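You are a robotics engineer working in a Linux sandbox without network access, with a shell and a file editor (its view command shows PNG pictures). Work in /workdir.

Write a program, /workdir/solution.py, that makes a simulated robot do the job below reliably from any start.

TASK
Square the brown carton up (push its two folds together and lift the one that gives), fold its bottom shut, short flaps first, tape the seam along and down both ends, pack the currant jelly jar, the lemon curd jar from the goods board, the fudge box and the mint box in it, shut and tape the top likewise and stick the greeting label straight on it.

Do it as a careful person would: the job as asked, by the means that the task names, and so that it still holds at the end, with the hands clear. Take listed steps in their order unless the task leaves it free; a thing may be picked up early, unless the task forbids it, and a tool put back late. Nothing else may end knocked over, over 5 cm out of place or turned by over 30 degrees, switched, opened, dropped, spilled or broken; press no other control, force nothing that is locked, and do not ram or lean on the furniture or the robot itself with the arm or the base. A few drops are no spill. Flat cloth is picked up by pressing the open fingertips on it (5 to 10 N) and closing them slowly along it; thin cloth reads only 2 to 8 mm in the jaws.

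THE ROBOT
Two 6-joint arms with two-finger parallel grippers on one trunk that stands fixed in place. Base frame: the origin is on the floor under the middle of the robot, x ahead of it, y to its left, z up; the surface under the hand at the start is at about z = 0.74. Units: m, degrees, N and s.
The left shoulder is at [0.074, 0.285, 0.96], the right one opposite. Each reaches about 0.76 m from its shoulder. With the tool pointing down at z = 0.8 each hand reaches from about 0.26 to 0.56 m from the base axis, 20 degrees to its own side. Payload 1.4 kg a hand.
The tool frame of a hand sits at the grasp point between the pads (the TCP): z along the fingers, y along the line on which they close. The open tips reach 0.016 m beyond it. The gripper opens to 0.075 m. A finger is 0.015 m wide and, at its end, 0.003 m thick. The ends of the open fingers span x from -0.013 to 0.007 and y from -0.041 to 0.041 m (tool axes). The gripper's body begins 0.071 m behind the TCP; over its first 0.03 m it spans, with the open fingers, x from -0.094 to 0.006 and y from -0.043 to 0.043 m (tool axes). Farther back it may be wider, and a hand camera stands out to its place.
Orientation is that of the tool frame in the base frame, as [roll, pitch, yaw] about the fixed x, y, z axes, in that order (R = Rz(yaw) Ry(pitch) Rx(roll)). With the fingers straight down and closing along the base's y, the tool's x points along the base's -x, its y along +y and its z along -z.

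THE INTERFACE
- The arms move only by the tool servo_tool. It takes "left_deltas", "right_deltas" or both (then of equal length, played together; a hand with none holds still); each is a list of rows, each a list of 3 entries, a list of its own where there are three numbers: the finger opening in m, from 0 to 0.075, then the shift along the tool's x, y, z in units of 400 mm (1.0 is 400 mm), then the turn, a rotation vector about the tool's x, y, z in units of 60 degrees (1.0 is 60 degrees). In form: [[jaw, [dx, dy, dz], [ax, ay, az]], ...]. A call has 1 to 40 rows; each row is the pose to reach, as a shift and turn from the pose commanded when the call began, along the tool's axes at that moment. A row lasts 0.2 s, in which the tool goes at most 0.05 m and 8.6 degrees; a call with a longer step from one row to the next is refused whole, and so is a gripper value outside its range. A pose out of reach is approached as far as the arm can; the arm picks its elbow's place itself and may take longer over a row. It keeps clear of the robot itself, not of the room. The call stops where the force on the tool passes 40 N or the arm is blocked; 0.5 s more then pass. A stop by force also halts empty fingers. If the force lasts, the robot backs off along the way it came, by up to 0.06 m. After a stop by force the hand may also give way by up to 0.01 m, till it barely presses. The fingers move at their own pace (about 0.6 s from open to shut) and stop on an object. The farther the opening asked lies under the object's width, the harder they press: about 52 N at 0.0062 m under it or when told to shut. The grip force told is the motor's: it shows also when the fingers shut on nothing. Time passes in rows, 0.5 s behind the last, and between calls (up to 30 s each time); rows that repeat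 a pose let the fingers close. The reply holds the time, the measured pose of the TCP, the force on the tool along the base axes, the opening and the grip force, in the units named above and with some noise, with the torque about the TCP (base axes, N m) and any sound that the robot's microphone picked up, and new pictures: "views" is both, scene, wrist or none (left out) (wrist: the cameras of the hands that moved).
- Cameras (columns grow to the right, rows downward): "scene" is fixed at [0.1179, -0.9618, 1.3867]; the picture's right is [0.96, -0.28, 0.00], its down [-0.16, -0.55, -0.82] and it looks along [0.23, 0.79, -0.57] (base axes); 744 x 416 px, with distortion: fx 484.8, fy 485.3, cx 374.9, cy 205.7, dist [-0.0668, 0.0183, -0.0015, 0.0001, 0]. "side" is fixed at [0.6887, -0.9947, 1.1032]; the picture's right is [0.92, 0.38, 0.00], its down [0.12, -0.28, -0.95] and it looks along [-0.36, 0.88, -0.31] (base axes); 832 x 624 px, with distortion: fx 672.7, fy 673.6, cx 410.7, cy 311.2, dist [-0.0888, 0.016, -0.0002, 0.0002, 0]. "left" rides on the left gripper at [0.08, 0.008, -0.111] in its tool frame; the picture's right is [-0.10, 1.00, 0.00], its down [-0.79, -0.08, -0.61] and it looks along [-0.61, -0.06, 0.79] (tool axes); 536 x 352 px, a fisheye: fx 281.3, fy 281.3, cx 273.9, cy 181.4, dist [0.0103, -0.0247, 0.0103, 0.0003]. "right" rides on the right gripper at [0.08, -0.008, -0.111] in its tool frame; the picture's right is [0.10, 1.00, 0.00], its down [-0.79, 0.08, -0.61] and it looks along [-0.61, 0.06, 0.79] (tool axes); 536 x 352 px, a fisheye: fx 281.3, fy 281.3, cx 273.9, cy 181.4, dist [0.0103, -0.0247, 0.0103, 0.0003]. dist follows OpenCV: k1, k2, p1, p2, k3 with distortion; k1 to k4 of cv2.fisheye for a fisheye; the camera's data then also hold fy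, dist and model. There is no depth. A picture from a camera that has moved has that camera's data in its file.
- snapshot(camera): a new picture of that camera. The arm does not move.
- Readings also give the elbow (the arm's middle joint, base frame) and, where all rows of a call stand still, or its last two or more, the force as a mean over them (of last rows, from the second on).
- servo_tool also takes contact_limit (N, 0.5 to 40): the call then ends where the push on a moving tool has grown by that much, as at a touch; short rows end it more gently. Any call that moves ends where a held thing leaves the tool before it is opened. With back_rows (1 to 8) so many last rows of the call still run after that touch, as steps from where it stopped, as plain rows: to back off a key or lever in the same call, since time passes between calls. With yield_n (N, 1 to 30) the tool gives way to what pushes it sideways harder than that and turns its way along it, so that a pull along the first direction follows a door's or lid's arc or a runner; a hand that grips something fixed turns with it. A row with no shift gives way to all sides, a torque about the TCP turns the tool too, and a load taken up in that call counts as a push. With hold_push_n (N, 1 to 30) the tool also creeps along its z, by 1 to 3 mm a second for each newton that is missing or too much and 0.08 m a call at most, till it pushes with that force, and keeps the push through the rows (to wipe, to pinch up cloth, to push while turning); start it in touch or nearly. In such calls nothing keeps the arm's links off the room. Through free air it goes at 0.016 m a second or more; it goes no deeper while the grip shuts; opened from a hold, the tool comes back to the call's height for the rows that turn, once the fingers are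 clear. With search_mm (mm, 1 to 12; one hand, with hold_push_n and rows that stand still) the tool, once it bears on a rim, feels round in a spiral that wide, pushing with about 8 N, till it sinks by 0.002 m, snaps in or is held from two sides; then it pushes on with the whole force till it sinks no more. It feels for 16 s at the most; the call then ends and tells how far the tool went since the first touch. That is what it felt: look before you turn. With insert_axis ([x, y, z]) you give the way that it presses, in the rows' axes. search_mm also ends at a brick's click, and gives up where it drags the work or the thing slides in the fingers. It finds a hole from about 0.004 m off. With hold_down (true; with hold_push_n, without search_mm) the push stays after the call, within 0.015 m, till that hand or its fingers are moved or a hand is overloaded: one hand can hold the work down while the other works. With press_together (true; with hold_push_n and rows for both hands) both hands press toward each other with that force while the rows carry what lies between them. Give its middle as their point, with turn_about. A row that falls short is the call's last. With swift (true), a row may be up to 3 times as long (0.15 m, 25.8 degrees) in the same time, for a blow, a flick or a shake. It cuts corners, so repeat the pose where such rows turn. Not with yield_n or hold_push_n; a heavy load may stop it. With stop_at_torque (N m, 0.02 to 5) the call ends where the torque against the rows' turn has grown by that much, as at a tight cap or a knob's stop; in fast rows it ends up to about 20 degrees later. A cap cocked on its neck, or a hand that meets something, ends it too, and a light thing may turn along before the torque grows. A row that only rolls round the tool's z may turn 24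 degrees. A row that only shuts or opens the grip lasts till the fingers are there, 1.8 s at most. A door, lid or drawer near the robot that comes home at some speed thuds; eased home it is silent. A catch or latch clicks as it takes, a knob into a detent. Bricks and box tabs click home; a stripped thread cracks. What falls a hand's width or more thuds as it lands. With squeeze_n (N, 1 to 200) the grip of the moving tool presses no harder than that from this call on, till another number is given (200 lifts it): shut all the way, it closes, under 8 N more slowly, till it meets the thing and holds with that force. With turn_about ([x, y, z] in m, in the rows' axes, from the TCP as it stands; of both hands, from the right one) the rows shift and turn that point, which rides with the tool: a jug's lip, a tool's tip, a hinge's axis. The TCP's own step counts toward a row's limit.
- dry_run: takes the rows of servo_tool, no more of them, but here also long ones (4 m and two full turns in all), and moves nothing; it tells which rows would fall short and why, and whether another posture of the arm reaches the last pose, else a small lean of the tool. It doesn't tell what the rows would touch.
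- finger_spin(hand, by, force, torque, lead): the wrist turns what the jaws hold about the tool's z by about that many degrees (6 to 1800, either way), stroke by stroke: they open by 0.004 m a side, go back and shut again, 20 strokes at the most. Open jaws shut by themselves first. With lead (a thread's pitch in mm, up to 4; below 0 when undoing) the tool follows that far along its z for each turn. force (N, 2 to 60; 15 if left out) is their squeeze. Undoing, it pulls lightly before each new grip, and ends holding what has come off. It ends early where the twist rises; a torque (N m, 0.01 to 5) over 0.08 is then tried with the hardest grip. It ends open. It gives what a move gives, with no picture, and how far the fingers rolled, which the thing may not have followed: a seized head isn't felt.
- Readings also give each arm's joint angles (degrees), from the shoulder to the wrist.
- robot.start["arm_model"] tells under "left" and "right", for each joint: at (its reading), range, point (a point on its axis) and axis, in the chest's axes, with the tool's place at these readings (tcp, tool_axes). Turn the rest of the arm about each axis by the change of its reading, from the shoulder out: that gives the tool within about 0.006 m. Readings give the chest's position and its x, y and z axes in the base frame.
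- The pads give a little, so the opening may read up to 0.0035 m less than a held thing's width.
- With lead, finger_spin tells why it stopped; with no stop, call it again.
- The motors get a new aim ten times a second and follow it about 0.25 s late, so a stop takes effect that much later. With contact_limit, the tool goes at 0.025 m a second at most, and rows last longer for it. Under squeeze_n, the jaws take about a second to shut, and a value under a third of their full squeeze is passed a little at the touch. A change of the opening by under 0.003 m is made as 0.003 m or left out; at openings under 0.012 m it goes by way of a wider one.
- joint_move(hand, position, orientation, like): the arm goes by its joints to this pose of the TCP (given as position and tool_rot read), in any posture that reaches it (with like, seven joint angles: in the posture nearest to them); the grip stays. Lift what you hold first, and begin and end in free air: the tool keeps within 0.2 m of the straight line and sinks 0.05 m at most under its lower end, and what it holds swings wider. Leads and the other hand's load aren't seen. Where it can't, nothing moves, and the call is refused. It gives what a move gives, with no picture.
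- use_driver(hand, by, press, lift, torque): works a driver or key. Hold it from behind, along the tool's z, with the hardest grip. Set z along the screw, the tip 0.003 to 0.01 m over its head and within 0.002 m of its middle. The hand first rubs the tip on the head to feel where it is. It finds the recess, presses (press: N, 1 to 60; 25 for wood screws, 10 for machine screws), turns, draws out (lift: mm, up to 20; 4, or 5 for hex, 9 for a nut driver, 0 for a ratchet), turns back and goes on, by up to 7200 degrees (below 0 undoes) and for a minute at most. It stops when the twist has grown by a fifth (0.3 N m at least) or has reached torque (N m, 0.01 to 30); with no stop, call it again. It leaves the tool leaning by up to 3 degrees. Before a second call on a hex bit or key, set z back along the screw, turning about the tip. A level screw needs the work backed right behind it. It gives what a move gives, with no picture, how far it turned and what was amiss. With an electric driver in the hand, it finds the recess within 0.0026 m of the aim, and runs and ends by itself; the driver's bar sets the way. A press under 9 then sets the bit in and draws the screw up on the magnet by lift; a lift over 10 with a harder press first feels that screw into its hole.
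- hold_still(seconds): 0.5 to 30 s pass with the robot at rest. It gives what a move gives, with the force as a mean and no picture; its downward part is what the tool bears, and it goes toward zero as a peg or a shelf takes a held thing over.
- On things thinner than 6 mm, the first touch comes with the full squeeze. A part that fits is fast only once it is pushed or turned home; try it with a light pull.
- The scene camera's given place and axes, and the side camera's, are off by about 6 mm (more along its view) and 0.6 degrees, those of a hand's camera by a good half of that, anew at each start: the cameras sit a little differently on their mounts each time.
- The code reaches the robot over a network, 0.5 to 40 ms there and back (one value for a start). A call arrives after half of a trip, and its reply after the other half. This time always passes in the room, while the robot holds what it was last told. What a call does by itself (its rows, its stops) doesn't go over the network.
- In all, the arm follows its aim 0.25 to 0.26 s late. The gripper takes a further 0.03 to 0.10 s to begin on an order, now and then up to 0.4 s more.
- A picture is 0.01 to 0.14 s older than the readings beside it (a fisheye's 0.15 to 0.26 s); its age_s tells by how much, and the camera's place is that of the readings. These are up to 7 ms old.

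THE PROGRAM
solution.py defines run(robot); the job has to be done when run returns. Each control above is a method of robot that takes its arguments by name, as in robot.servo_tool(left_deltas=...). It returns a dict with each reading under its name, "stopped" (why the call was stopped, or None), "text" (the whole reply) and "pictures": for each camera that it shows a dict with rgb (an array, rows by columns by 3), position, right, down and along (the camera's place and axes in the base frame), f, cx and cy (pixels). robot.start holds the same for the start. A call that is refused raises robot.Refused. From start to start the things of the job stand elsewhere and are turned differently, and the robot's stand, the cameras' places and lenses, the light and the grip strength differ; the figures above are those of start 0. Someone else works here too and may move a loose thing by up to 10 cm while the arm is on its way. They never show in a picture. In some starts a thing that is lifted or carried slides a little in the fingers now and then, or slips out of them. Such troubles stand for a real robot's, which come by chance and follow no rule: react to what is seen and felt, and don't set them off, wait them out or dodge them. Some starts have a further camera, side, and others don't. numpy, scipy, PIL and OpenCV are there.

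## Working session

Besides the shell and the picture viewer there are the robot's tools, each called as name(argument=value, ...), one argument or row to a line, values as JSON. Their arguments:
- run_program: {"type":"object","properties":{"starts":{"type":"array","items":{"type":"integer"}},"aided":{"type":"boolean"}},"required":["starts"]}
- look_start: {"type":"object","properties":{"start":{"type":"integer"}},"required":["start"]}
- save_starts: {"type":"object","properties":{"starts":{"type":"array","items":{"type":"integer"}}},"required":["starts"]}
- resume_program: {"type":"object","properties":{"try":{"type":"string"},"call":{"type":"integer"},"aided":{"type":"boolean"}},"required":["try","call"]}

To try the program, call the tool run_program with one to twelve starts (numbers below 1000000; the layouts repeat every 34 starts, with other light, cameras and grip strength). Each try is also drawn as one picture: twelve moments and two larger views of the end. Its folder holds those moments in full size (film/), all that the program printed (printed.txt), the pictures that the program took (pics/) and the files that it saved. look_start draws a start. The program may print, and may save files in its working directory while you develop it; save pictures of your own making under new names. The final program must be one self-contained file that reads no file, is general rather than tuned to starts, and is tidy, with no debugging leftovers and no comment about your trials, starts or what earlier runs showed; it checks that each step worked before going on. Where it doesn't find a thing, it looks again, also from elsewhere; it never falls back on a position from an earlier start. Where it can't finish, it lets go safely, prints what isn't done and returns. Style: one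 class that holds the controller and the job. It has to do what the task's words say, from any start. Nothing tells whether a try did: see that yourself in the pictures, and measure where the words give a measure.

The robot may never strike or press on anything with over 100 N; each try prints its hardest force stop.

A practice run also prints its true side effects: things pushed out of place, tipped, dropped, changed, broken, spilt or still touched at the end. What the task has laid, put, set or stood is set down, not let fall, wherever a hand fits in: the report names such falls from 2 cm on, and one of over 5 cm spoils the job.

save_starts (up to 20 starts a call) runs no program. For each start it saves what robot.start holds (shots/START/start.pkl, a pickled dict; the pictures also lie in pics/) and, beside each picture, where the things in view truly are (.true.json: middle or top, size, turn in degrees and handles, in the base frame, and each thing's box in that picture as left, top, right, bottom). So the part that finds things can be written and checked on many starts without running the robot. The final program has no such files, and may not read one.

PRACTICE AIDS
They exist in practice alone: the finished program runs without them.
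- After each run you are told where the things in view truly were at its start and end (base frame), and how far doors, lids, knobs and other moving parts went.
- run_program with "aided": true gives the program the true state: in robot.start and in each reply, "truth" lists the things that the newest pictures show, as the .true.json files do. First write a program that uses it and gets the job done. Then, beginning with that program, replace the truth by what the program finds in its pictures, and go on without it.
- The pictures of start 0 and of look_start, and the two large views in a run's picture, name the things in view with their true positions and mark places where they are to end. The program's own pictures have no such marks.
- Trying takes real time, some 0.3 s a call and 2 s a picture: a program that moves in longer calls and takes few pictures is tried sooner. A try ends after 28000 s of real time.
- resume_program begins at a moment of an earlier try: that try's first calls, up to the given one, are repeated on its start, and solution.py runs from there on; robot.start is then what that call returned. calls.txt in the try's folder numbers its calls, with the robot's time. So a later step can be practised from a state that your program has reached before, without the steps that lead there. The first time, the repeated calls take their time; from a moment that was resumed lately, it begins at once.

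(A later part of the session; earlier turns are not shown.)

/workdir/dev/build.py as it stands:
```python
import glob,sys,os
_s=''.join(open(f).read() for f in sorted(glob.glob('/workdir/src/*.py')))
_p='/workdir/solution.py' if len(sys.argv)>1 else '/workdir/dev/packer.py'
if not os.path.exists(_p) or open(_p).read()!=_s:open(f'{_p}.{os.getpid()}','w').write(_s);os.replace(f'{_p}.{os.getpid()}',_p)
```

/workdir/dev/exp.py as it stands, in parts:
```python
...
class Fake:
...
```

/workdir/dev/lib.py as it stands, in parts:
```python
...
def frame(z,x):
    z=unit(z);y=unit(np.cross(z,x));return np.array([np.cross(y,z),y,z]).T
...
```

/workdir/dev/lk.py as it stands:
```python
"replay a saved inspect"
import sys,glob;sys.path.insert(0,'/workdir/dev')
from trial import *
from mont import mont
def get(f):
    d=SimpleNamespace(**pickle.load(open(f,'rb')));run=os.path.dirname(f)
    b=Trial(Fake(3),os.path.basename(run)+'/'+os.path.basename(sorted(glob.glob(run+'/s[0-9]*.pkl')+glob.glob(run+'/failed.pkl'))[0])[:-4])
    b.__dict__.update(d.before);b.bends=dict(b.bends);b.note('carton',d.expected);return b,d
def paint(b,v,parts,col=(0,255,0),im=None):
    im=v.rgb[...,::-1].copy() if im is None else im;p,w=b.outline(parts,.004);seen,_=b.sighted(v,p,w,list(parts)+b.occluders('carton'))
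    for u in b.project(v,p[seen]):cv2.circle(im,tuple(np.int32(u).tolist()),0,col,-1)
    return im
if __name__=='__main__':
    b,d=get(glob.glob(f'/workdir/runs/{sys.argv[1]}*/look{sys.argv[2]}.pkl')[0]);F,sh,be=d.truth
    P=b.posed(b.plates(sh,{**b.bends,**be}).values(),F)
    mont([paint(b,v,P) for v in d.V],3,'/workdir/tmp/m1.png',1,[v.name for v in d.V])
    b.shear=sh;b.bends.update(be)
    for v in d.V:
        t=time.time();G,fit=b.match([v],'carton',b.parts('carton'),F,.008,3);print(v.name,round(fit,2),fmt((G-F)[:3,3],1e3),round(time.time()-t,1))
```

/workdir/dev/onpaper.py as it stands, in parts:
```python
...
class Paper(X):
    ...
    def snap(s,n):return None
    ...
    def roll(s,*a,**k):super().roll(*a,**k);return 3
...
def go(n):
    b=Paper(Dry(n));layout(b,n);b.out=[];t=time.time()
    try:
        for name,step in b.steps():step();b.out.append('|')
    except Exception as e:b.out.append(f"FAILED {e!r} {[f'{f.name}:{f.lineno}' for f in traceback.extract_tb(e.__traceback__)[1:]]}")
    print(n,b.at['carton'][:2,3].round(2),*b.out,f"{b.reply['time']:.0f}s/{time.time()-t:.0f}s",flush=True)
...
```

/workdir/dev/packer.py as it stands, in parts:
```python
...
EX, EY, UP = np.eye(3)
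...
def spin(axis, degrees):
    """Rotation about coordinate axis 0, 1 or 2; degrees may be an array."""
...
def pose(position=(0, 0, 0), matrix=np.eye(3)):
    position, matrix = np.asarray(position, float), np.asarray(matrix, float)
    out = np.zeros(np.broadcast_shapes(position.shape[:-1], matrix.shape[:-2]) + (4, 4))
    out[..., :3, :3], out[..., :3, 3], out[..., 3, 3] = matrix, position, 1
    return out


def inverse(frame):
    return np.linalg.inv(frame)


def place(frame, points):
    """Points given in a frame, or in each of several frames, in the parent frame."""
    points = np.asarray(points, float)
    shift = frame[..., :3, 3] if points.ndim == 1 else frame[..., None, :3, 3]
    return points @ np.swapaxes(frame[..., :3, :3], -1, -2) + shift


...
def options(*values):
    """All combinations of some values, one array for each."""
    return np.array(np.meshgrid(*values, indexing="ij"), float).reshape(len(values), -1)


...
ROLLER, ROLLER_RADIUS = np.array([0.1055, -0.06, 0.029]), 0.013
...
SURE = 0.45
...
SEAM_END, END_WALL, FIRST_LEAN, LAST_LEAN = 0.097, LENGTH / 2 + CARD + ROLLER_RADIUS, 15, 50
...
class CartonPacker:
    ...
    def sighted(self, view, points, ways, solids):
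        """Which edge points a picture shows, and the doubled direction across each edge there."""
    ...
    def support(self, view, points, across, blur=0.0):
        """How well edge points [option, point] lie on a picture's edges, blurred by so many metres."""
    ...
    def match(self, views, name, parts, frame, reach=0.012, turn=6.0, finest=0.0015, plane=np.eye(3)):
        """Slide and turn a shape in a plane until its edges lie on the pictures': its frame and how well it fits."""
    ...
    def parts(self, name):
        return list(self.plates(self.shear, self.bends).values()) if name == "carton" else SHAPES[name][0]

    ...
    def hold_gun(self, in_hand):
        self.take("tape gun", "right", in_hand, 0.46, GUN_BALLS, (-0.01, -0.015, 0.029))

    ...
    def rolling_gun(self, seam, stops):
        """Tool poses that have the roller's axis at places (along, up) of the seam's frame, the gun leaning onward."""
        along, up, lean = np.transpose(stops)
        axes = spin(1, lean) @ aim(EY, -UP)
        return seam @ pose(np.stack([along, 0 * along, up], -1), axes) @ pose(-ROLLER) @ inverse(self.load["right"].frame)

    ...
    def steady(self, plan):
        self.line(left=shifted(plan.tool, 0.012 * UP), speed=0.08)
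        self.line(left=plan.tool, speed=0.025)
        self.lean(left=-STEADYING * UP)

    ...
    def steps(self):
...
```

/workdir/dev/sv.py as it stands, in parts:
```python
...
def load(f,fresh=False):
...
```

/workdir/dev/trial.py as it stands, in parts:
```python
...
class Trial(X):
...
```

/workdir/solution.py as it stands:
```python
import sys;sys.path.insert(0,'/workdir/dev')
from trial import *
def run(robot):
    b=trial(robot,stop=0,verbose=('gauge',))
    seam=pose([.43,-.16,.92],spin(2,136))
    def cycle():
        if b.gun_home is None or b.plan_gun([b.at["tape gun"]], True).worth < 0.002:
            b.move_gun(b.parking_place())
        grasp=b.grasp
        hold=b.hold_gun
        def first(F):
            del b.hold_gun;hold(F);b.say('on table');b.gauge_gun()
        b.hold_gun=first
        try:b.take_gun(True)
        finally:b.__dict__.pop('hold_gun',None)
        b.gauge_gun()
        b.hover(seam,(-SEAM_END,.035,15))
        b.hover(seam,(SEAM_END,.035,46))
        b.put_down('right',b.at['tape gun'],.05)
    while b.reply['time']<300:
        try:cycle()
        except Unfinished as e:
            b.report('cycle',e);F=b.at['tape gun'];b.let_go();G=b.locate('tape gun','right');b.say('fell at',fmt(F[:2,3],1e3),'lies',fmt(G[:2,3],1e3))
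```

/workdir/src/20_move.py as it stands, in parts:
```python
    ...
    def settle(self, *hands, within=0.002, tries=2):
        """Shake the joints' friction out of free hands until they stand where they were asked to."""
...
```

```bash
cd /workdir; cat dev/pv.py; sed -n 1,70p src/10_kin.py; cat src/72_carry.py
```

```text
"calibrated views from a run's saved pictures"
import sys,glob,json;sys.path.insert(0,'/workdir/dev')
from lk import *
def bot(run,ck):
    return Trial(Fake(3),os.path.basename(glob.glob(f'/workdir/runs/{run}*')[0])+'/'+ck)
def pview(b,run,n,jaw=.075):
    d=glob.glob(f'/workdir/runs/{run}*')[0];f=glob.glob(f'{d}/pics/{n:03d}_*.png')[0];h=f[:-4].split('_')[-1];j=json.load(open(f[:-3]+'json'))
    st=pickle.load(open(f"/workdir/shots/{d.split('start')[-1]}/start.pkl",'rb'));p0=st['pictures'][h]
    G=lambda p:pose(p['position'],Rotation.from_matrix(np.array([p['right'],p['down'],p['along']]).T).as_matrix())
    m0=inverse(pose(st[h+'_position'],Rotation.from_euler('xyz',st[h+'_tool_rot'],degrees=True).as_matrix()))@G(p0)
    T=G(j)@inverse(m0);b.reply=dict(b.reply);b.reply[h+'_position']=T[:3,3];b.reply[h+'_tool_rot']=Rotation.from_matrix(T[:3,:3]).as_euler('xyz',degrees=True);b.reply[h+'_width']=jaw
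    return b.view(h,{**p0,**{k:j[k] for k in('position','right','down','along')},'rgb':cv2.imread(f)[...,::-1].copy()})
    # ------------------------------------------------------------------ kinematics

    def chain(self, hand, q):
        """Tool pose, joint places and joint axes for joint angles of any leading shape."""
        q = np.asarray(q, float)
        side, d = SIDE[hand], np.degrees(q)
        turn = spin(2, side * d[..., 0])
        out, across = turn[..., 0], turn[..., 1]

        def link(length, angle):
            return length * (np.sin(angle)[..., None] * out + np.cos(angle)[..., None] * UP)

        shoulder = self.base[hand] + SHOULDER_OUT * out + SHOULDER_Z * UP
        elbow = shoulder + link(UPPER_ARM, q[..., 1])
        wrist = elbow + link(FOREARM, q[..., 1] + q[..., 2] - CROOK)
        centre = wrist + link(WRIST, q[..., 1:4].sum(-1))
        pitched = turn @ spin(1, d[..., 1:4].sum(-1) - 180)
        axes = pitched @ spin(0, side * (90 - d[..., 4])) @ DOWN @ spin(2, side * d[..., 5])
        places = np.stack([shoulder - SHOULDER_OUT * out, shoulder, elbow, wrist, centre, centre], -2)
        turns = np.stack([side * turn[..., 2], across, across, across, -side * pitched[..., 0], side * axes[..., 2]], -2)
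        stand = self.stand[hand]
        return stand @ pose(centre + axes @ WRIST_TO_TCP, axes), place(stand, places), turns @ stand[:3, :3].T

    def forward(self, hand, q):
        return self.chain(hand, q)[0]

    def solve(self, hand, tool):
        """Joint angles for tool poses, and how far (degrees) they stay inside their ranges."""
        tool = inverse(self.stand[hand]) @ tool
        side, axes = SIDE[hand], tool[..., :3, :3]
        centre = tool[..., :3, 3] - axes @ WRIST_TO_TCP - self.base[hand]
        azimuth = np.arctan2(centre[..., 1], centre[..., 0])
        local = np.swapaxes(spin(2, np.degrees(azimuth)), -1, -2) @ axes
        q5 = np.arccos(np.clip(side * local[..., 1, 2], -1, 1))
        pitch = np.arctan2(local[..., 0, 2], local[..., 2, 2]) % (2 * np.pi)
        r = np.hypot(centre[..., 0], centre[..., 1]) - SHOULDER_OUT - WRIST * np.sin(pitch)
        z = centre[..., 2] - SHOULDER_Z - WRIST * np.cos(pitch)
        cosine = (r * r + z * z - UPPER_ARM ** 2 - FOREARM ** 2) / (2 * UPPER_ARM * FOREARM)
        bend = np.arccos(np.clip(cosine, -1, 1))
        q2 = np.arctan2(r, z) - np.arctan2(FOREARM * np.sin(bend), UPPER_ARM + FOREARM * np.cos(bend))
        rest = spin(1, np.degrees(pitch) - 180) @ spin(0, side * (90 - np.degrees(q5))) @ DOWN
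        roll = np.swapaxes(rest, -1, -2) @ local
        q6 = side * np.arctan2(roll[..., 1, 0], roll[..., 0, 0])
        q = np.stack([side * azimuth, q2, bend + CROOK, pitch - q2 - bend - CROOK, q5, q6], -1)
        read = q - self.offset[hand]
        margin = np.degrees(np.minimum(read - WORKING_RANGE[:, 0], WORKING_RANGE[:, 1] - read).min(-1))
        return q, margin - 200 * np.maximum(cosine - 1, 0)

    def jacobian(self, hand, q):
        tool, places, turns = self.chain(hand, q)
        return np.vstack([np.cross(turns, tool[:3, 3] - places).T, turns.T])

    def read_pose(self, hand):
        turn = Rotation.from_euler("xyz", self.reply[hand + "_tool_rot"], degrees=True)
        return pose(self.reply[hand + "_position"], turn.as_matrix())

    def joints(self, hand):
        """True joint angles now."""
        read = self.solve(hand, self.stand[hand] @ self.read_pose(hand))[0]
        return read + self.offset[hand] + self.give(hand, read)

    def give(self, hand, q):
        """What the joints yield beyond their motors, to weight and to play."""
        tool, places, turns = self.chain(hand, q)
        weights = [(1.2, (places[1] + places[2]) / 2, 1), (1.0, (places[2] + places[3]) / 2, 2),
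                   (0.6, places[4], 3), (0.8, place(tool, [-0.03, 0, -0.1]), 5)]
        torque = sum(-9.81 * mass * np.cross(turns, centre - places)[:, 2] * (np.arange(6) <= last)
                     for mass, centre, last in weights)
        return JOINT_FLEX * (torque - self.burden(hand, q)) - JOINT_PLAY * self.sense[hand]


    # ------------------------------------------------------------------ carrying the empty carton

    def work_places(self, end, taping=False):
        """Frames of the standing carton, that end up, at which both arms can work on it, and what each costs."""
        xy = WORK_PLACE[end] + lattice(np.arange(-0.06, 0.061, 0.01), np.arange(-0.2, 0.13, 0.01))
        x, y = (xy - WORK_PLACE[end]).T
        yaws = WORK_HEADING[end] + 105 * y
        spots = pose(np.insert(xy, 2, TABLE + 0.02, 1), spin(2, yaws))
        needed = np.vstack([lattice([-0.15, 0.15], np.linspace(-0.09, 0.09, 7), [0.02]),
                            lattice(np.linspace(-0.11, 0.11, 7), [-0.15, 0.1], [-0.015])])
        room = self.room(place(spots, needed), ("carton", "tape gun") + self.packed)
        cramped = np.minimum(x, 0) * (end == "top")
        best = np.argmin(np.hypot(2 * x - 0.6 * np.minimum(y, 0) * (end == "bottom"), y - cramped) + 8 * np.maximum(0.02 - room, 0)
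                         + 8 * np.maximum(self.edge + 0.115 - xy[:, 0], 0))
        centre = np.r_[xy[best], TABLE + (0.127 if end == "bottom" else SHUT)]
        yaw = yaws[best] + 300 * cramped[best] * (not taping)
        return [(pose(centre, spin(2, yaw + turn + half) @ spin(0, 90 - 90 * ENDS[end])), 0.0002 * abs(turn))
                for turn in (0, -10, 10, 25, 45, -30, 65, -55, 90) for half in (0, 180)]

    def flap_grips(self, side, reach=(0.052,), slants=np.arange(-70, 71, 10)):
        """Tool poses, in a flap's frame, that take it by its faces, and the choices that they stand for."""
        half = self.wall(side, 0)[1] / 2 - 0.02
        choice = options(np.linspace(-half, half, 7), reach, slants, [0, 180])
        along, reach, slant, roll = choice
        return tip_at(np.c_[along, 0 * along, reach], spin(1, slant) @ DOWN @ spin(2, roll)), choice

    def plan_carry(self, frame, targets):
        """How to take the carton by a flap and set it down at the best of some frames with their costs."""
        plates, plans = self.plates(self.shear, self.bends).values(), []
        for side in HINGE:
            grips, (along, _, slant, _) = self.flap_grips(side, [0.05])
            flap, later = (self.flap("bottom", side, self.bends["bottom", side], s) for s in (self.shear, min(self.shear, RELAXED)))
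            fit = np.minimum(self.fitting(flap @ grips, plates, 0.04), 0.01)
            grips, along, fit = grips[fit > 0.003], along[fit > 0.003], fit[fit > 0.003]
            rim = place(frame @ flap, FLAP * UP)
            swivels = [0] if abs((frame @ flap)[2, 0]) < 0.8 else [0, -12, 12, -24, 24]
            swung = pose(rim, spin(2, swivels)) @ pose(-rim) @ frame
            taken, grips = (swung[:, None] @ flap @ grips).reshape(-1, 4, 4), later @ grips
            steps = np.stack([backed(taken, 0.045), taken, shifted(taken, 0.04 * UP)], 1)
            cramped = np.maximum(0.01 - self.room(place(swung, self.outline(plates, 0.03)[0])), 0)
            cost = ((0.00012 + cramped)[:, None] * np.abs(swivels)[:, None] + 0.05 * np.abs(along)).ravel()
            for hand in HANDS:
                ends = np.array([[at @ grips, shifted(at @ grips, 0.02 * UP)] for at, _ in targets])
                ease = np.minimum(self.solve(hand, ends)[1].min(1), 10) * 0.001
                prices = np.array([price for _, price in targets])
                goal = np.argmax(ease - prices[:, None] - (ease < 0.003), 0)
                enough = np.minimum(fit, 2 * ease[goal, np.arange(len(grips))])
                total = cost + np.tile(prices[goal], len(swivels))
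                best, worth = self.choose(hand, steps, total, np.tile(enough, len(swivels)), jaw=0.05,
                                          ignore=["carton"], other=False)
                swivel, k = swivels[best // len(grips)], best % len(grips)
                plans.append(SimpleNamespace(hand=hand, side=side, tool=taken[best], grip=grips[k], swivel=swivel,
                                             target=targets[goal[k]][0], worth=worth, merit=worth - total[best]))
        return max(plans, key=lambda plan: plan.merit)

    def off_flap(self, hand, tool, end, side):
        """The nearest pose, along the fingers or toward the rim, at which a hand is clear of a flap."""
        flap = self.obstacles[f"carton {end} {side}"]
        ways = unit(np.outer([0, 1, 2, 3], flap.frame[:3, 2]) - np.outer([3, 2, 1, 0], tool[:3, 2]))
        shifts = (np.arange(0.03, 0.1, 0.008)[:, None, None] * ways).reshape(-1, 3)
        tools = pose(tool[:3, 3] + shifts, tool[:3, :3])
        off = np.minimum(self.fitting(tools, [flap], 0), 0.012)
        return tools[self.choose(hand, tools[:, None], 0.05 * np.linalg.norm(shifts, axis=1), off, jaw=0.03, other=False)[0]]

    def take_flap(self, hand, tool, end, side, jaw):
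        """Grip a flap by its faces; where the fingers shut on something else, let go and say False."""
        near = self.off_flap(hand, tool, end, side)
        self.go(hand, near, jaw)
        self.settle(hand)
        if self.line(**{hand: tool}, speed=0.05):
            self.settle(hand, within=0.004, tries=1)
            if jaw > 0.04:
                self.grip(hand, 0, squeeze_n=20)
            if 0.0013 < self.grip(hand, 0, squeeze_n=200) < 0.005:
                return True
        self.leave(hand, jaw, near)
        return False

    def grasp(self, hand, tool, width, squeeze, back):
        """Move an open hand on to a pose and shut it; where it does not hold that width, draw back and say False."""
        jaw = self.jaw[hand]
        if self.line(**{hand: tool}, speed=0.06):
            self.settle(hand, within=0.003, tries=1)
            if np.linalg.norm(self.miss(hand)) < 0.009 and abs(self.grip(hand, 0, squeeze_n=squeeze) - width) < 0.005:
                return True
        self.leave(hand, jaw, backed(tool, back))
        return False

    def leave(self, hand, jaw, clear):
        """Open the fingers and draw them away to a pose."""
        self.load[hand], self.bearing[hand] = None, TIP * UP
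        self.grip(hand, jaw, push={hand: 0 * UP})
        self.line(**{hand: clear}, speed=0.08)

    def carry(self, targets):
        """Take the empty carton by a flap and stand it at one of some frames."""
        frame = self.at["carton"]
        plan = self.plan_carry(frame, targets)
        hand, goal, relaxed = plan.hand, plan.target @ plan.grip, min(self.shear, RELAXED)
        self.rest(MATE[hand])
        if not self.take_flap(hand, plan.tool, "bottom", plan.side, 0.06 if plan.swivel else 0.04):
            return self.inspect(frame, slack=14)
        corners = lattice([-0.095, 0, 0.095], [-0.066, 0, 0.066], [-0.115, -0.04, 0.04, 0.115])
        self.take("carton", hand, inverse(plan.grip), 0.1, np.c_[corners, 0 * corners[:, 0] + 0.012])
        self.line(**{hand: shifted(plan.tool, 0.04 * UP)}, speed=0.05)
        self.go(hand, shifted(goal, 0.02 * UP), speed=0.15)
        self.settle(hand, within=0.004, tries=1)
        self.line(**{hand: goal}, speed=0.03)
        self.shear = relaxed
        self.note("carton", plan.target)
        self.load[hand] = None
        self.leave(hand, 0.035, self.off_flap(hand, goal, "bottom", plan.side))
        self.inspect(plan.target, slack=14)

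    def take(self, name, hand, in_hand, mass, balls, centre=(0, 0, 0)):
        """Record that a hand bears a thing: its frame in the tool's, its mass and balls that cover it."""
        self.forget(name)
        self.load[hand] = SimpleNamespace(name=name, frame=in_hand, mass=mass, centre=place(in_hand, centre),
                                          balls=np.c_[place(in_hand, balls[:, :3]), balls[:, 3]], width=self.width(hand))

    def bring(self, end, within=0.02, degrees=3.5, taping=False):
        """Stand the carton, that end up, where both arms can work on it, its x axis to the left."""
        for attempt in range(6):
            targets = self.work_places(end, taping)
            frame, best = self.at["carton"], targets[0][0]
            if (frame[2, 2] * ENDS[end] > 0.9 and np.linalg.norm(frame[:2, 3] - best[:2, 3]) < within * (1 + attempt / 4)
                    and abs(wrap(heading(frame[:3, 0]) - heading(best[:3, 0]), 180)) < degrees * (1 + attempt / 4)):
                break
            if max(self.bends["bottom", side] for side in HINGE) > 30:
                self.shove(best)
            else:
                self.carry(targets)
        else:
            raise Unfinished("the carton cannot be stood where it is to be worked on")
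        if frame[:3, 0] @ best[:3, 0] < 0:
            self.bends = {(e, OPPOSITE[side]): bend for (e, side), bend in self.bends.items()}
            self.note("carton", frame @ pose(matrix=spin(2, 180)))
```

```bash
cd /workdir; cat > tmp/g3.py <<'E'
import sys;sys.path.insert(0,'/workdir/dev')
from pv import *
import time
f=lambda v:'['+' '.join(f'{x:3.0f}' for x in np.ravel(v)*1e3)+']'
GRIP=np.array([-0.087,-0.024,0.029])
def mark(b,view,frame):
    radius,angle=options(np.arange(0.03,0.06,0.0004),np.arange(90,271,3))
    axes=spin(2,angle);points=axes[...,0]*radius[:,None]+0.054*UP
    seen,across=b.sighted(view,place(frame,points),axes[...,1]@frame[:3,:3].T,[])
    s=b.support(view,place(frame,points[seen])[None],across)[0]
    k=s>TH
    return points[seen][k],across[k],s[k]
def gauge(b,view,frame,marks):
    pts,across,s=marks
    slide,turn=options(np.arange(-0.006,0.0141,0.0005),np.arange(-14,14.1,.5))
    D=pose(GRIP+np.outer(slide,EX),spin(1,turn))@pose(-GRIP)
    sc=b.support(view,place(frame@D,pts),across).sum(1)/s.sum()
    k=np.argmax(sc);return slide[k],turn[k],sc[k],np.sort(sc[np.abs(turn-turn[k])>2.5])[-1]
TH=float(sys.argv[1])
for st in (36,39,42,43):
    b=Trial(Fake(3),f'083_start{st}/s0')
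    ns=sorted(int(p.split('gauge')[1][:-4]) for p in glob.glob(f'runs/083_start{st}/gauge*.pkl'))
    print(st);row=[]
    for n in ns:
        d=pickle.load(open(f'runs/083_start{st}/gauge{n}.pkl','rb'));t=d['t'];V=d['V']
        table=abs(place(d['tool']@d['A'],[0,0,0])[2]-.74)<.012 and (d['tool']@d['A'])[2,2]>.9
        if table:
            A0=d['A'];print(' '.join(row));row=[]
        F=V.frame@inverse(b.mount['right'])@A0
        W=inverse(d['tool']@A0)
        c=place(W,t['centre'])-[-.0333,-.007,.029];h=place(W,t['handles'][0]);tilt=np.degrees((h[2]-.029-c[2])/.093)
        if table:marks=mark(b,V,F);row.append(f'{n:3d} n{len(marks[0])}');continue
        t0=time.time();sl,tu,sc,sc2=gauge(b,V,F,marks)
        row.append(f"| x{c[0]*1e3:3.0f} t{tilt:4.1f} -> {sl*1e3:4.1f} {tu:4.1f} ({sc:.2f} {sc2:.2f})")
    print(' '.join(row),f'{time.time()-t0:.2f}s')
E
OMP_NUM_THREADS=1 python3 tmp/g3.py 0.7
```

```text
36

 46 n273 | x  1 t 0.4 ->  0.0  0.0 (0.81 0.59) | x -2 t 0.3 ->  0.0  0.0 (0.74 0.57) | x -0 t 0.6 ->  0.5 -0.5 (0.78 0.60)
 67 n280 | x  2 t 0.0 ->  0.5 -1.0 (0.74 0.56) | x -2 t 1.1 ->  0.5 -0.5 (0.68 0.52) | x  1 t 0.3 ->  0.5 -0.5 (0.73 0.56)
 86 n276 | x  0 t 0.1 ->  0.5 -1.0 (0.75 0.57) | x -3 t 1.0 ->  0.0  0.0 (0.68 0.54) | x -2 t 1.1 ->  0.5 -1.0 (0.72 0.57)
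107 n280 | x -1 t-0.6 ->  0.0  0.0 (0.78 0.59) | x -3 t 0.4 ->  0.5 -0.5 (0.72 0.60) | x  5 t 0.8 ->  5.0  0.5 (0.68 0.50)
127 n283 | x  0 t-0.5 ->  0.0  0.0 (0.95 0.63) | x -1 t-0.0 -> -0.5  1.0 (0.87 0.60) | x  0 t-0.1 -> -0.5  1.0 (0.89 0.60)
147 n277 | x  0 t 0.4 ->  0.5 -1.0 (0.75 0.55) | x -3 t 0.8 ->  0.5 -0.5 (0.68 0.54) | x -1 t 1.1 ->  0.5 -0.5 (0.72 0.54)
167 n280 | x -0 t-0.3 ->  0.0  0.0 (0.95 0.61) | x -3 t 0.4 ->  0.0  0.0 (0.90 0.66) | x  2 t 0.8 ->  4.0  1.5 (0.78 0.51) 0.16s
39

 49 n310 | x -1 t-0.4 ->  0.0  0.0 (0.99 0.59) | x -5 t 0.1 ->  0.0  0.0 (0.89 0.57) | x -3 t 0.1 ->  0.0  0.0 (0.84 0.55)
 69 n306 | x -3 t-0.1 ->  0.0  0.0 (0.89 0.58) | x -5 t 3.4 ->  0.5  2.5 (0.71 0.59) | x -3 t 2.7 ->  0.5  2.5 (0.82 0.59)
 89 n309 | x -3 t 0.1 ->  0.0  0.0 (0.93 0.59) | x -5 t 0.1 ->  0.0  0.5 (0.83 0.53) | x  2 t 0.1 ->  5.0  0.5 (0.77 0.51)
110 n311 | x -4 t-0.6 ->  0.0  0.0 (0.99 0.58) | x -5 t 0.2 ->  0.0  0.0 (0.88 0.58) | x -3 t-0.4 ->  0.0  0.0 (0.84 0.56)
131 n314 | x -1 t-0.1 ->  0.0  0.0 (0.91 0.60) | x -3 t 4.8 ->  0.5  5.0 (0.70 0.54) | x -1 t 4.9 ->  0.5  5.0 (0.75 0.54)
150 n305 | x -3 t-0.5 ->  0.0  0.0 (0.91 0.55) | x -6 t 0.4 ->  0.0  0.0 (0.90 0.60) | x -4 t-0.2 ->  0.0  0.0 (0.88 0.58) 0.13s
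42

 45 n335 | x -0 t-0.3 ->  0.0  0.0 (0.94 0.67) | x -4 t 0.9 ->  0.0  0.5 (0.80 0.62) | x -2 t 0.3 ->  0.0  0.5 (0.79 0.55)
 64 n335 | x  1 t 3.8 ->  1.0  2.5 (0.61 0.54) | x -5 t 9.1 ->  0.0 11.0 (0.55 0.54) | x  3 t 7.4 ->  5.5  8.0 (0.61 0.54)
 88 n325 | x  1 t 0.3 ->  0.0  0.0 (0.84 0.68) | x -3 t 0.6 ->  0.0  0.5 (0.76 0.62) | x -1 t 0.3 ->  0.0  0.5 (0.72 0.57)
108 n359 | x -0 t-0.1 ->  0.0  0.0 (0.99 0.65) | x -5 t 0.6 ->  0.0  0.0 (0.90 0.63) | x  1 t 0.6 ->  4.0  1.0 (0.83 0.58)
129 n348 | x -0 t 0.2 ->  0.0  0.0 (0.98 0.65) | x -5 t 0.3 ->  0.0  0.5 (0.85 0.59) | x -2 t 0.2 ->  0.0  0.5 (0.79 0.52)
150 n349 | x -1 t-0.3 ->  0.0  0.0 (1.01 0.65) | x -4 t 0.6 ->  0.0  0.0 (0.86 0.61) | x -2 t 0.3 ->  0.0  0.0 (0.85 0.61) 0.14s
43

 47 n326 | x  4 t-0.7 ->  0.0  0.0 (0.93 0.58) | x -0 t 2.8 ->  4.5  2.0 (0.71 0.53) | x -0 t 2.7 ->  4.5  2.0 (0.73 0.54)
 69 n330 | x  4 t-0.4 ->  0.0  0.0 (0.94 0.57) | x -5 t 0.6 ->  0.0  0.0 (0.88 0.59) | x -4 t 1.1 ->  0.0  0.0 (0.94 0.61)
 92 n308 | x  5 t-0.4 ->  0.0  0.0 (0.88 0.54) | x -6 t 0.6 ->  0.0  0.0 (0.80 0.54) | x -4 t 0.7 ->  0.5 -0.5 (0.83 0.59)
114 n315 | x  3 t 0.1 ->  0.0  0.0 (0.92 0.55) | x -6 t 0.6 ->  0.0  0.0 (0.87 0.54) | x -6 t 0.6 ->  0.0  0.0 (0.90 0.56)
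138 n326 | x  3 t-0.4 ->  0.0  0.0 (0.93 0.57) | x -5 t 0.5 ->  0.0  0.0 (0.88 0.58) | x -4 t 0.2 ->  0.0  0.0 (0.92 0.59)
157 n340
173 n334 | x  3 t-0.2 ->  0.5 -0.5 (0.62 0.46) | x -5 t 1.5 ->  0.5 -0.5 (0.60 0.41) | x -5 t 1.5 ->  0.5 -0.5 (0.66 0.45) 0.22s
```

```bash
cd /workdir; cat > tmp/g4.py <<'E'
exec(open('tmp/g3.py').read().split('TH=float')[0]);TH=.7
for st,ref,ns in ((42,64,(66,68,72)),(39,69,(73,76)),(39,131,(135,138)),(43,47,(51,54)),(36,107,(111,114))):
    b=Trial(Fake(3),f'083_start{st}/s0')
    L=lambda n:pickle.load(open(f'runs/083_start{st}/gauge{n}.pkl','rb'))
    d=L(ref);A0=d['A'];V=d['V'];pts,across,s=mark(b,V,V.frame@inverse(b.mount['right'])@A0)
    for n in ns:
        V=L(n)['V'];F=V.frame@inverse(b.mount['right'])@A0;out=[]
        for dz in (-.004,-.002,0,.002,.004):
          best=(0,)
          for dy in (-.001,-.0005,0,.0005,.001):
            slide,turn=options(np.arange(-0.003,0.0091,0.0005),np.arange(-4,14.1,.5))
            D=pose(GRIP+np.outer(slide,EX)+dz*UP+dy*EY,spin(1,turn))@pose(-GRIP)
            sc=b.support(V,place(F@D,pts),across).sum(1)/s.sum();k=np.argmax(sc);best=max(best,(sc[k],slide[k]*1e3,turn[k],dy*1e3))
          out.append(f'dz{dz*1e3:.0f}: '+' '.join(f'{x:.2f}' if i==0 else f'{x:.1f}' for i,x in enumerate(best)))
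        print(st,n,' | '.join(out))
E
OMP_NUM_THREADS=1 python3 tmp/g4.py
```

```text
42 66 dz-4: 0.88 1.0 1.5 1.0 | dz-2: 0.90 0.5 3.0 1.0 | dz0: 0.92 0.0 4.5 1.0 | dz2: 0.90 -0.5 6.0 1.0 | dz4: 0.88 -1.0 8.0 1.0
42 68 dz-4: 0.85 1.0 6.5 1.0 | dz-2: 0.83 0.5 8.5 1.0 | dz0: 0.82 0.5 9.5 1.0 | dz2: 0.82 0.0 11.0 1.0 | dz4: 0.79 -0.5 13.0 1.0
42 72 dz-4: 0.78 6.0 5.5 0.5 | dz-2: 0.78 5.5 7.0 0.5 | dz0: 0.78 5.0 9.0 0.5 | dz2: 0.77 4.5 10.5 0.5 | dz4: 0.76 4.5 11.5 0.5
39 73 dz-4: 0.86 1.5 -0.5 0.5 | dz-2: 0.86 0.5 2.0 0.5 | dz0: 0.87 0.0 3.5 0.5 | dz2: 0.85 -0.5 5.0 0.5 | dz4: 0.80 -1.0 6.5 0.5
39 76 dz-4: 0.93 1.5 -0.5 0.5 | dz-2: 0.92 0.5 2.0 0.5 | dz0: 0.93 0.0 3.5 0.5 | dz2: 0.91 -0.5 5.0 0.5 | dz4: 0.86 -1.0 6.5 0.5
39 135 dz-4: 0.87 1.0 2.5 0.5 | dz-2: 0.87 0.5 4.0 0.5 | dz0: 0.86 0.0 6.0 0.5 | dz2: 0.84 -0.5 7.5 0.5 | dz4: 0.80 -1.0 9.5 0.5
39 138 dz-4: 0.90 1.0 2.5 0.5 | dz-2: 0.90 0.5 4.0 0.5 | dz0: 0.88 0.0 6.0 0.5 | dz2: 0.87 -0.5 7.5 0.5 | dz4: 0.83 -1.0 9.0 0.5
43 51 dz-4: 0.80 5.0 0.0 0.5 | dz-2: 0.80 4.5 1.5 0.5 | dz0: 0.78 3.5 4.0 0.5 | dz2: 0.78 3.0 5.5 0.5 | dz4: 0.76 2.5 7.0 0.5
43 54 dz-4: 0.80 5.0 0.0 0.5 | dz-2: 0.81 4.5 1.5 0.5 | dz0: 0.79 4.0 3.0 0.5 | dz2: 0.78 3.0 5.5 0.5 | dz4: 0.77 2.5 7.0 0.5
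36 111 dz-4: 0.87 1.0 -2.5 0.5 | dz-2: 0.89 0.5 -1.0 0.5 | dz0: 0.89 -0.5 1.0 0.5 | dz2: 0.88 -1.0 2.5 0.5 | dz4: 0.85 -1.5 4.0 0.5
36 114 dz-4: 0.77 6.5 -3.0 0.5 | dz-2: 0.79 5.5 -1.0 0.5 | dz0: 0.80 4.5 1.5 0.5 | dz2: 0.79 4.0 3.0 0.5 | dz4: 0.77 3.0 5.0 0.5
```

```bash
cd /workdir; cat > tmp/e1.py <<'E'
import sys;sys.path.insert(0,'/workdir/dev'); from sub import sub
sub('76_','''                self.hold_gun(inverse(grip))
''','''                self.hold_gun(inverse(grip))
                if taping:
                    self.mark_gun()
''','''    def gauge_gun(self):
        """See how the gun lies in the fingers, for it may slide between them."""
        tool = self.tool("right")
        frame, fit = self.match([self.snap("right")], "tape gun", self.parts("tape gun"), tool @ self.load["right"].frame,
                                0.015, 6, plane=tool[:3, [2, 0, 1]])
        if fit > SURE:
            self.hold_gun(inverse(tool) @ frame)
        self.bearing["right"] = place(self.load["right"].frame, ROLLER)
''','''    def sight_gun(self):
        """A picture from the hand that holds the gun, and the frame in which the gun is taken to be."""
        view = self.snap("right")
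        return view, view.frame @ inverse(self.mount["right"]) @ self.load["right"].frame

    def mark_gun(self):
        """Note the tape roll's edges as the hand sees them while the gun still lies flat."""
        view, frame = self.sight_gun()
        radius, angle = options(np.arange(0.03, 0.06, 0.0004), np.arange(90, 271, 3))
        axes = spin(2, angle)
        points = radius[:, None] * axes[..., 0] + 0.054 * UP
        seen, across = self.sighted(view, place(frame, points), axes[..., 1] @ frame[:3, :3].T, [])
        strong = self.support(view, place(frame, points[None, seen]), across)[0] > 0.7
        self.gun_marks = points[seen][strong], across[strong]

    def gauge_gun(self):
        """See from those edges how far the gun has slid and turned between the fingers."""
        (view, frame), (points, across), in_hand = self.sight_gun(), self.gun_marks, self.load["right"].frame
        slide, aside, turn = options(0.0007 * np.arange(-4, 16), 0.0005 * np.arange(-2, 3), np.arange(-12, 13))
        pivot = inverse(in_hand)[:3, 3]
        moves = pose(pivot + np.c_[slide, aside, 0 * slide], spin(1, turn)) @ pose(-pivot)
        fits = self.support(view, place(frame @ moves, points), across).mean(1)
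        if fits.max() > SURE:
            self.hold_gun(in_hand @ moves[np.argmax(fits - 0.01 * np.abs(turn) - 10 * np.abs(slide))])
        self.bearing["right"] = place(self.load["right"].frame, ROLLER)
''','''    def hover(self, seam, stop):
        """Bring the gun to a stop in free air, and make sure where its roller is."""
        self.go("right", self.rolling_gun(seam, [stop])[0])
        self.gauge_gun()
        self.roll(seam, [stop], 0.04)
        self.settle("right", within=0.003)
''','''    def poise(self, seam, stop):
        """Make sure where the roller is, and bring it exactly to a stop nearby in free air."""
        self.gauge_gun()
        self.roll(seam, [stop], 0.04)
        self.settle("right", within=0.003)

    def hover(self, seam, stop):
        self.go("right", self.rolling_gun(seam, [stop])[0])
        self.poise(seam, stop)
''','''        self.roll(seam, [(-wall - 0.006, high, first), (-wall - 0.002, r + 0.004, first), (-SEAM_END, r + 0.012, first)], 0.04)
        self.settle("right", within=0.003)
''','''        self.roll(seam, [(-wall - 0.006, high, first), (-wall - 0.002, r + 0.004, first), (-wall + 0.01, r + 0.012, first)], 0.04)
        self.poise(seam, (-SEAM_END, r + 0.012, first))
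''','''        self.roll(seam, [(SEAM_END + 0.005, r + 0.005, last), (wall + 0.012, r, last), (wall + 0.012, high, last)], 0.04)
        self.steady(at_last)
        self.settle("right", within=0.003)
''','''        self.roll(seam, [(SEAM_END + 0.005, r + 0.005, last), (wall + 0.012, r, last)], 0.04)
        self.steady(at_last)
        self.poise(seam, (wall + 0.012, high, last))
''')
sub('50_',''', finest=0.0015, plane=np.eye(3)):
        """Slide and turn a shape in a plane until''',''', finest=0.0015):
        """Slide and turn a shape on its level until''','''pose(frame[:3, 3] + steps * [reach, reach, 0] @ plane.T,
                          plane @ spin(2, steps[:, 2] * turn) @ plane.T @ frame[:3, :3])''','''pose(frame[:3, 3] + steps * [reach, reach, 0], spin(2, steps[:, 2] * turn) @ frame[:3, :3])''')
sub('00_','''        self.gun_home = None
''','''        self.gun_home = None
        self.gun_marks = None
''')
E
grep -n "plane=" src/*.py; python3 tmp/e1.py; python3 dev/build.py; cat dev/onpaper.py
```

```text
src/50_fit.py:77:    def match(self, views, name, parts, frame, reach=0.012, turn=6.0, finest=0.0015, plane=np.eye(3)):
src/76_tape.py:52:                                0.015, 6, plane=tool[:3, [2, 0, 1]])
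import sys;sys.path.insert(0,'/workdir/dev')
from paper import *
import traceback
class Paper(X):
    def __getattribute__(s,k):
        v=object.__getattribute__(s,k)
        if k.startswith('plan_') :
            def f(*a,**kw):
                p=v(*a,**kw)
                if sys._getframe(1).f_code.co_name not in('squaring_place','plan_packing','shove','<listcomp>') and not s.quiet:k=='plan_pinch' or s.out.append(f"{k[5:9]}{getattr(p,'hand',' ')[0].strip().upper()}{p.worth*1e3:.0f}")
                return p
            return f
        return v
    quiet=False
    def look_around(s):pass
    def inspect(s,expected,*a,**k):s.note('carton',expected);s.rest(*HANDS);return expected
    def size_up(s,views,frame,*a,**k):return frame,1
    def locate(s,name,*a):return s.at[name]
    def snap(s,n):return None
    def lookout(s,*a,**k):return None
    def route(s,*a,**k):
        t=time.process_time()
        try:return super().route(*a,**k)
        finally:
            t=time.process_time()-t;f=sys._getframe(2)
            if t>3:s.out.append(f'(route {t:.0f}s {f.f_code.co_name}:{f.f_lineno})');pickle.dump(({x:y for x,y in s.__dict__.items() if x!='robot'},a,k),open(f'/workdir/tmp/route{f.f_lineno}.pkl','wb'))
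    def confirm(s,views,name,frame,*a):return frame
    def grip(s,hand,jaw,*a,**k):
        super().grip(hand,jaw,*a,**k);f=sys._getframe(1).f_code.co_name;return sys._getframe(1).f_locals['width'] if f=='grasp' else .003
    def roll(s,*a,**k):super().roll(*a,**k);return 3
    def line(s,left=None,right=None,**k):
        for h,p in zip(HANDS,(left,right)):
            if p is not None:
                m=s.solve(h,np.reshape(p,(-1,4,4)))[1].min()
                if m<1.5:f=sys._getframe(1);f=f.f_back if f.f_code.co_name in('roll','leave') and f.f_back.f_code.co_name!='roll' else f.f_back.f_back if f.f_code.co_name=='roll' else f;s.out.append(f'<{h[0]}{m:.0f}@{f.f_lineno}>')
        return super().line(left,right,**k)
    def stamp(s,*a):super().stamp(*a);s.sounds.append('rip');return True
    def miss(s,h):return 0*UP
    def pinch(s,p):s.out.append(f'P{p.worth*1e3:.0f}@{heading(p.alongs[0]):.0f}>{heading(p.alongs[-1]):.0f}');super().pinch(p)
    fake=.003
    def drag(s,t):s.out.append('drag');super().drag(t)
def go(n):
    b=Paper(Dry(n));layout(b,n);b.out=[];t=time.time()
    try:
        for name,step in b.steps():step();b.out.append('|')
    except Exception as e:b.out.append(f"FAILED {e!r} {[f'{f.name}:{f.lineno}' for f in traceback.extract_tb(e.__traceback__)[1:]]}")
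    print(n,b.at['carton'][:2,3].round(2),*b.out,f"{b.reply['time']:.0f}s/{time.time()-t:.0f}s",flush=True)
import faulthandler
for n in map(int,sys.argv[1:]):faulthandler.dump_traceback_later(240,exit=True);go(n)
```

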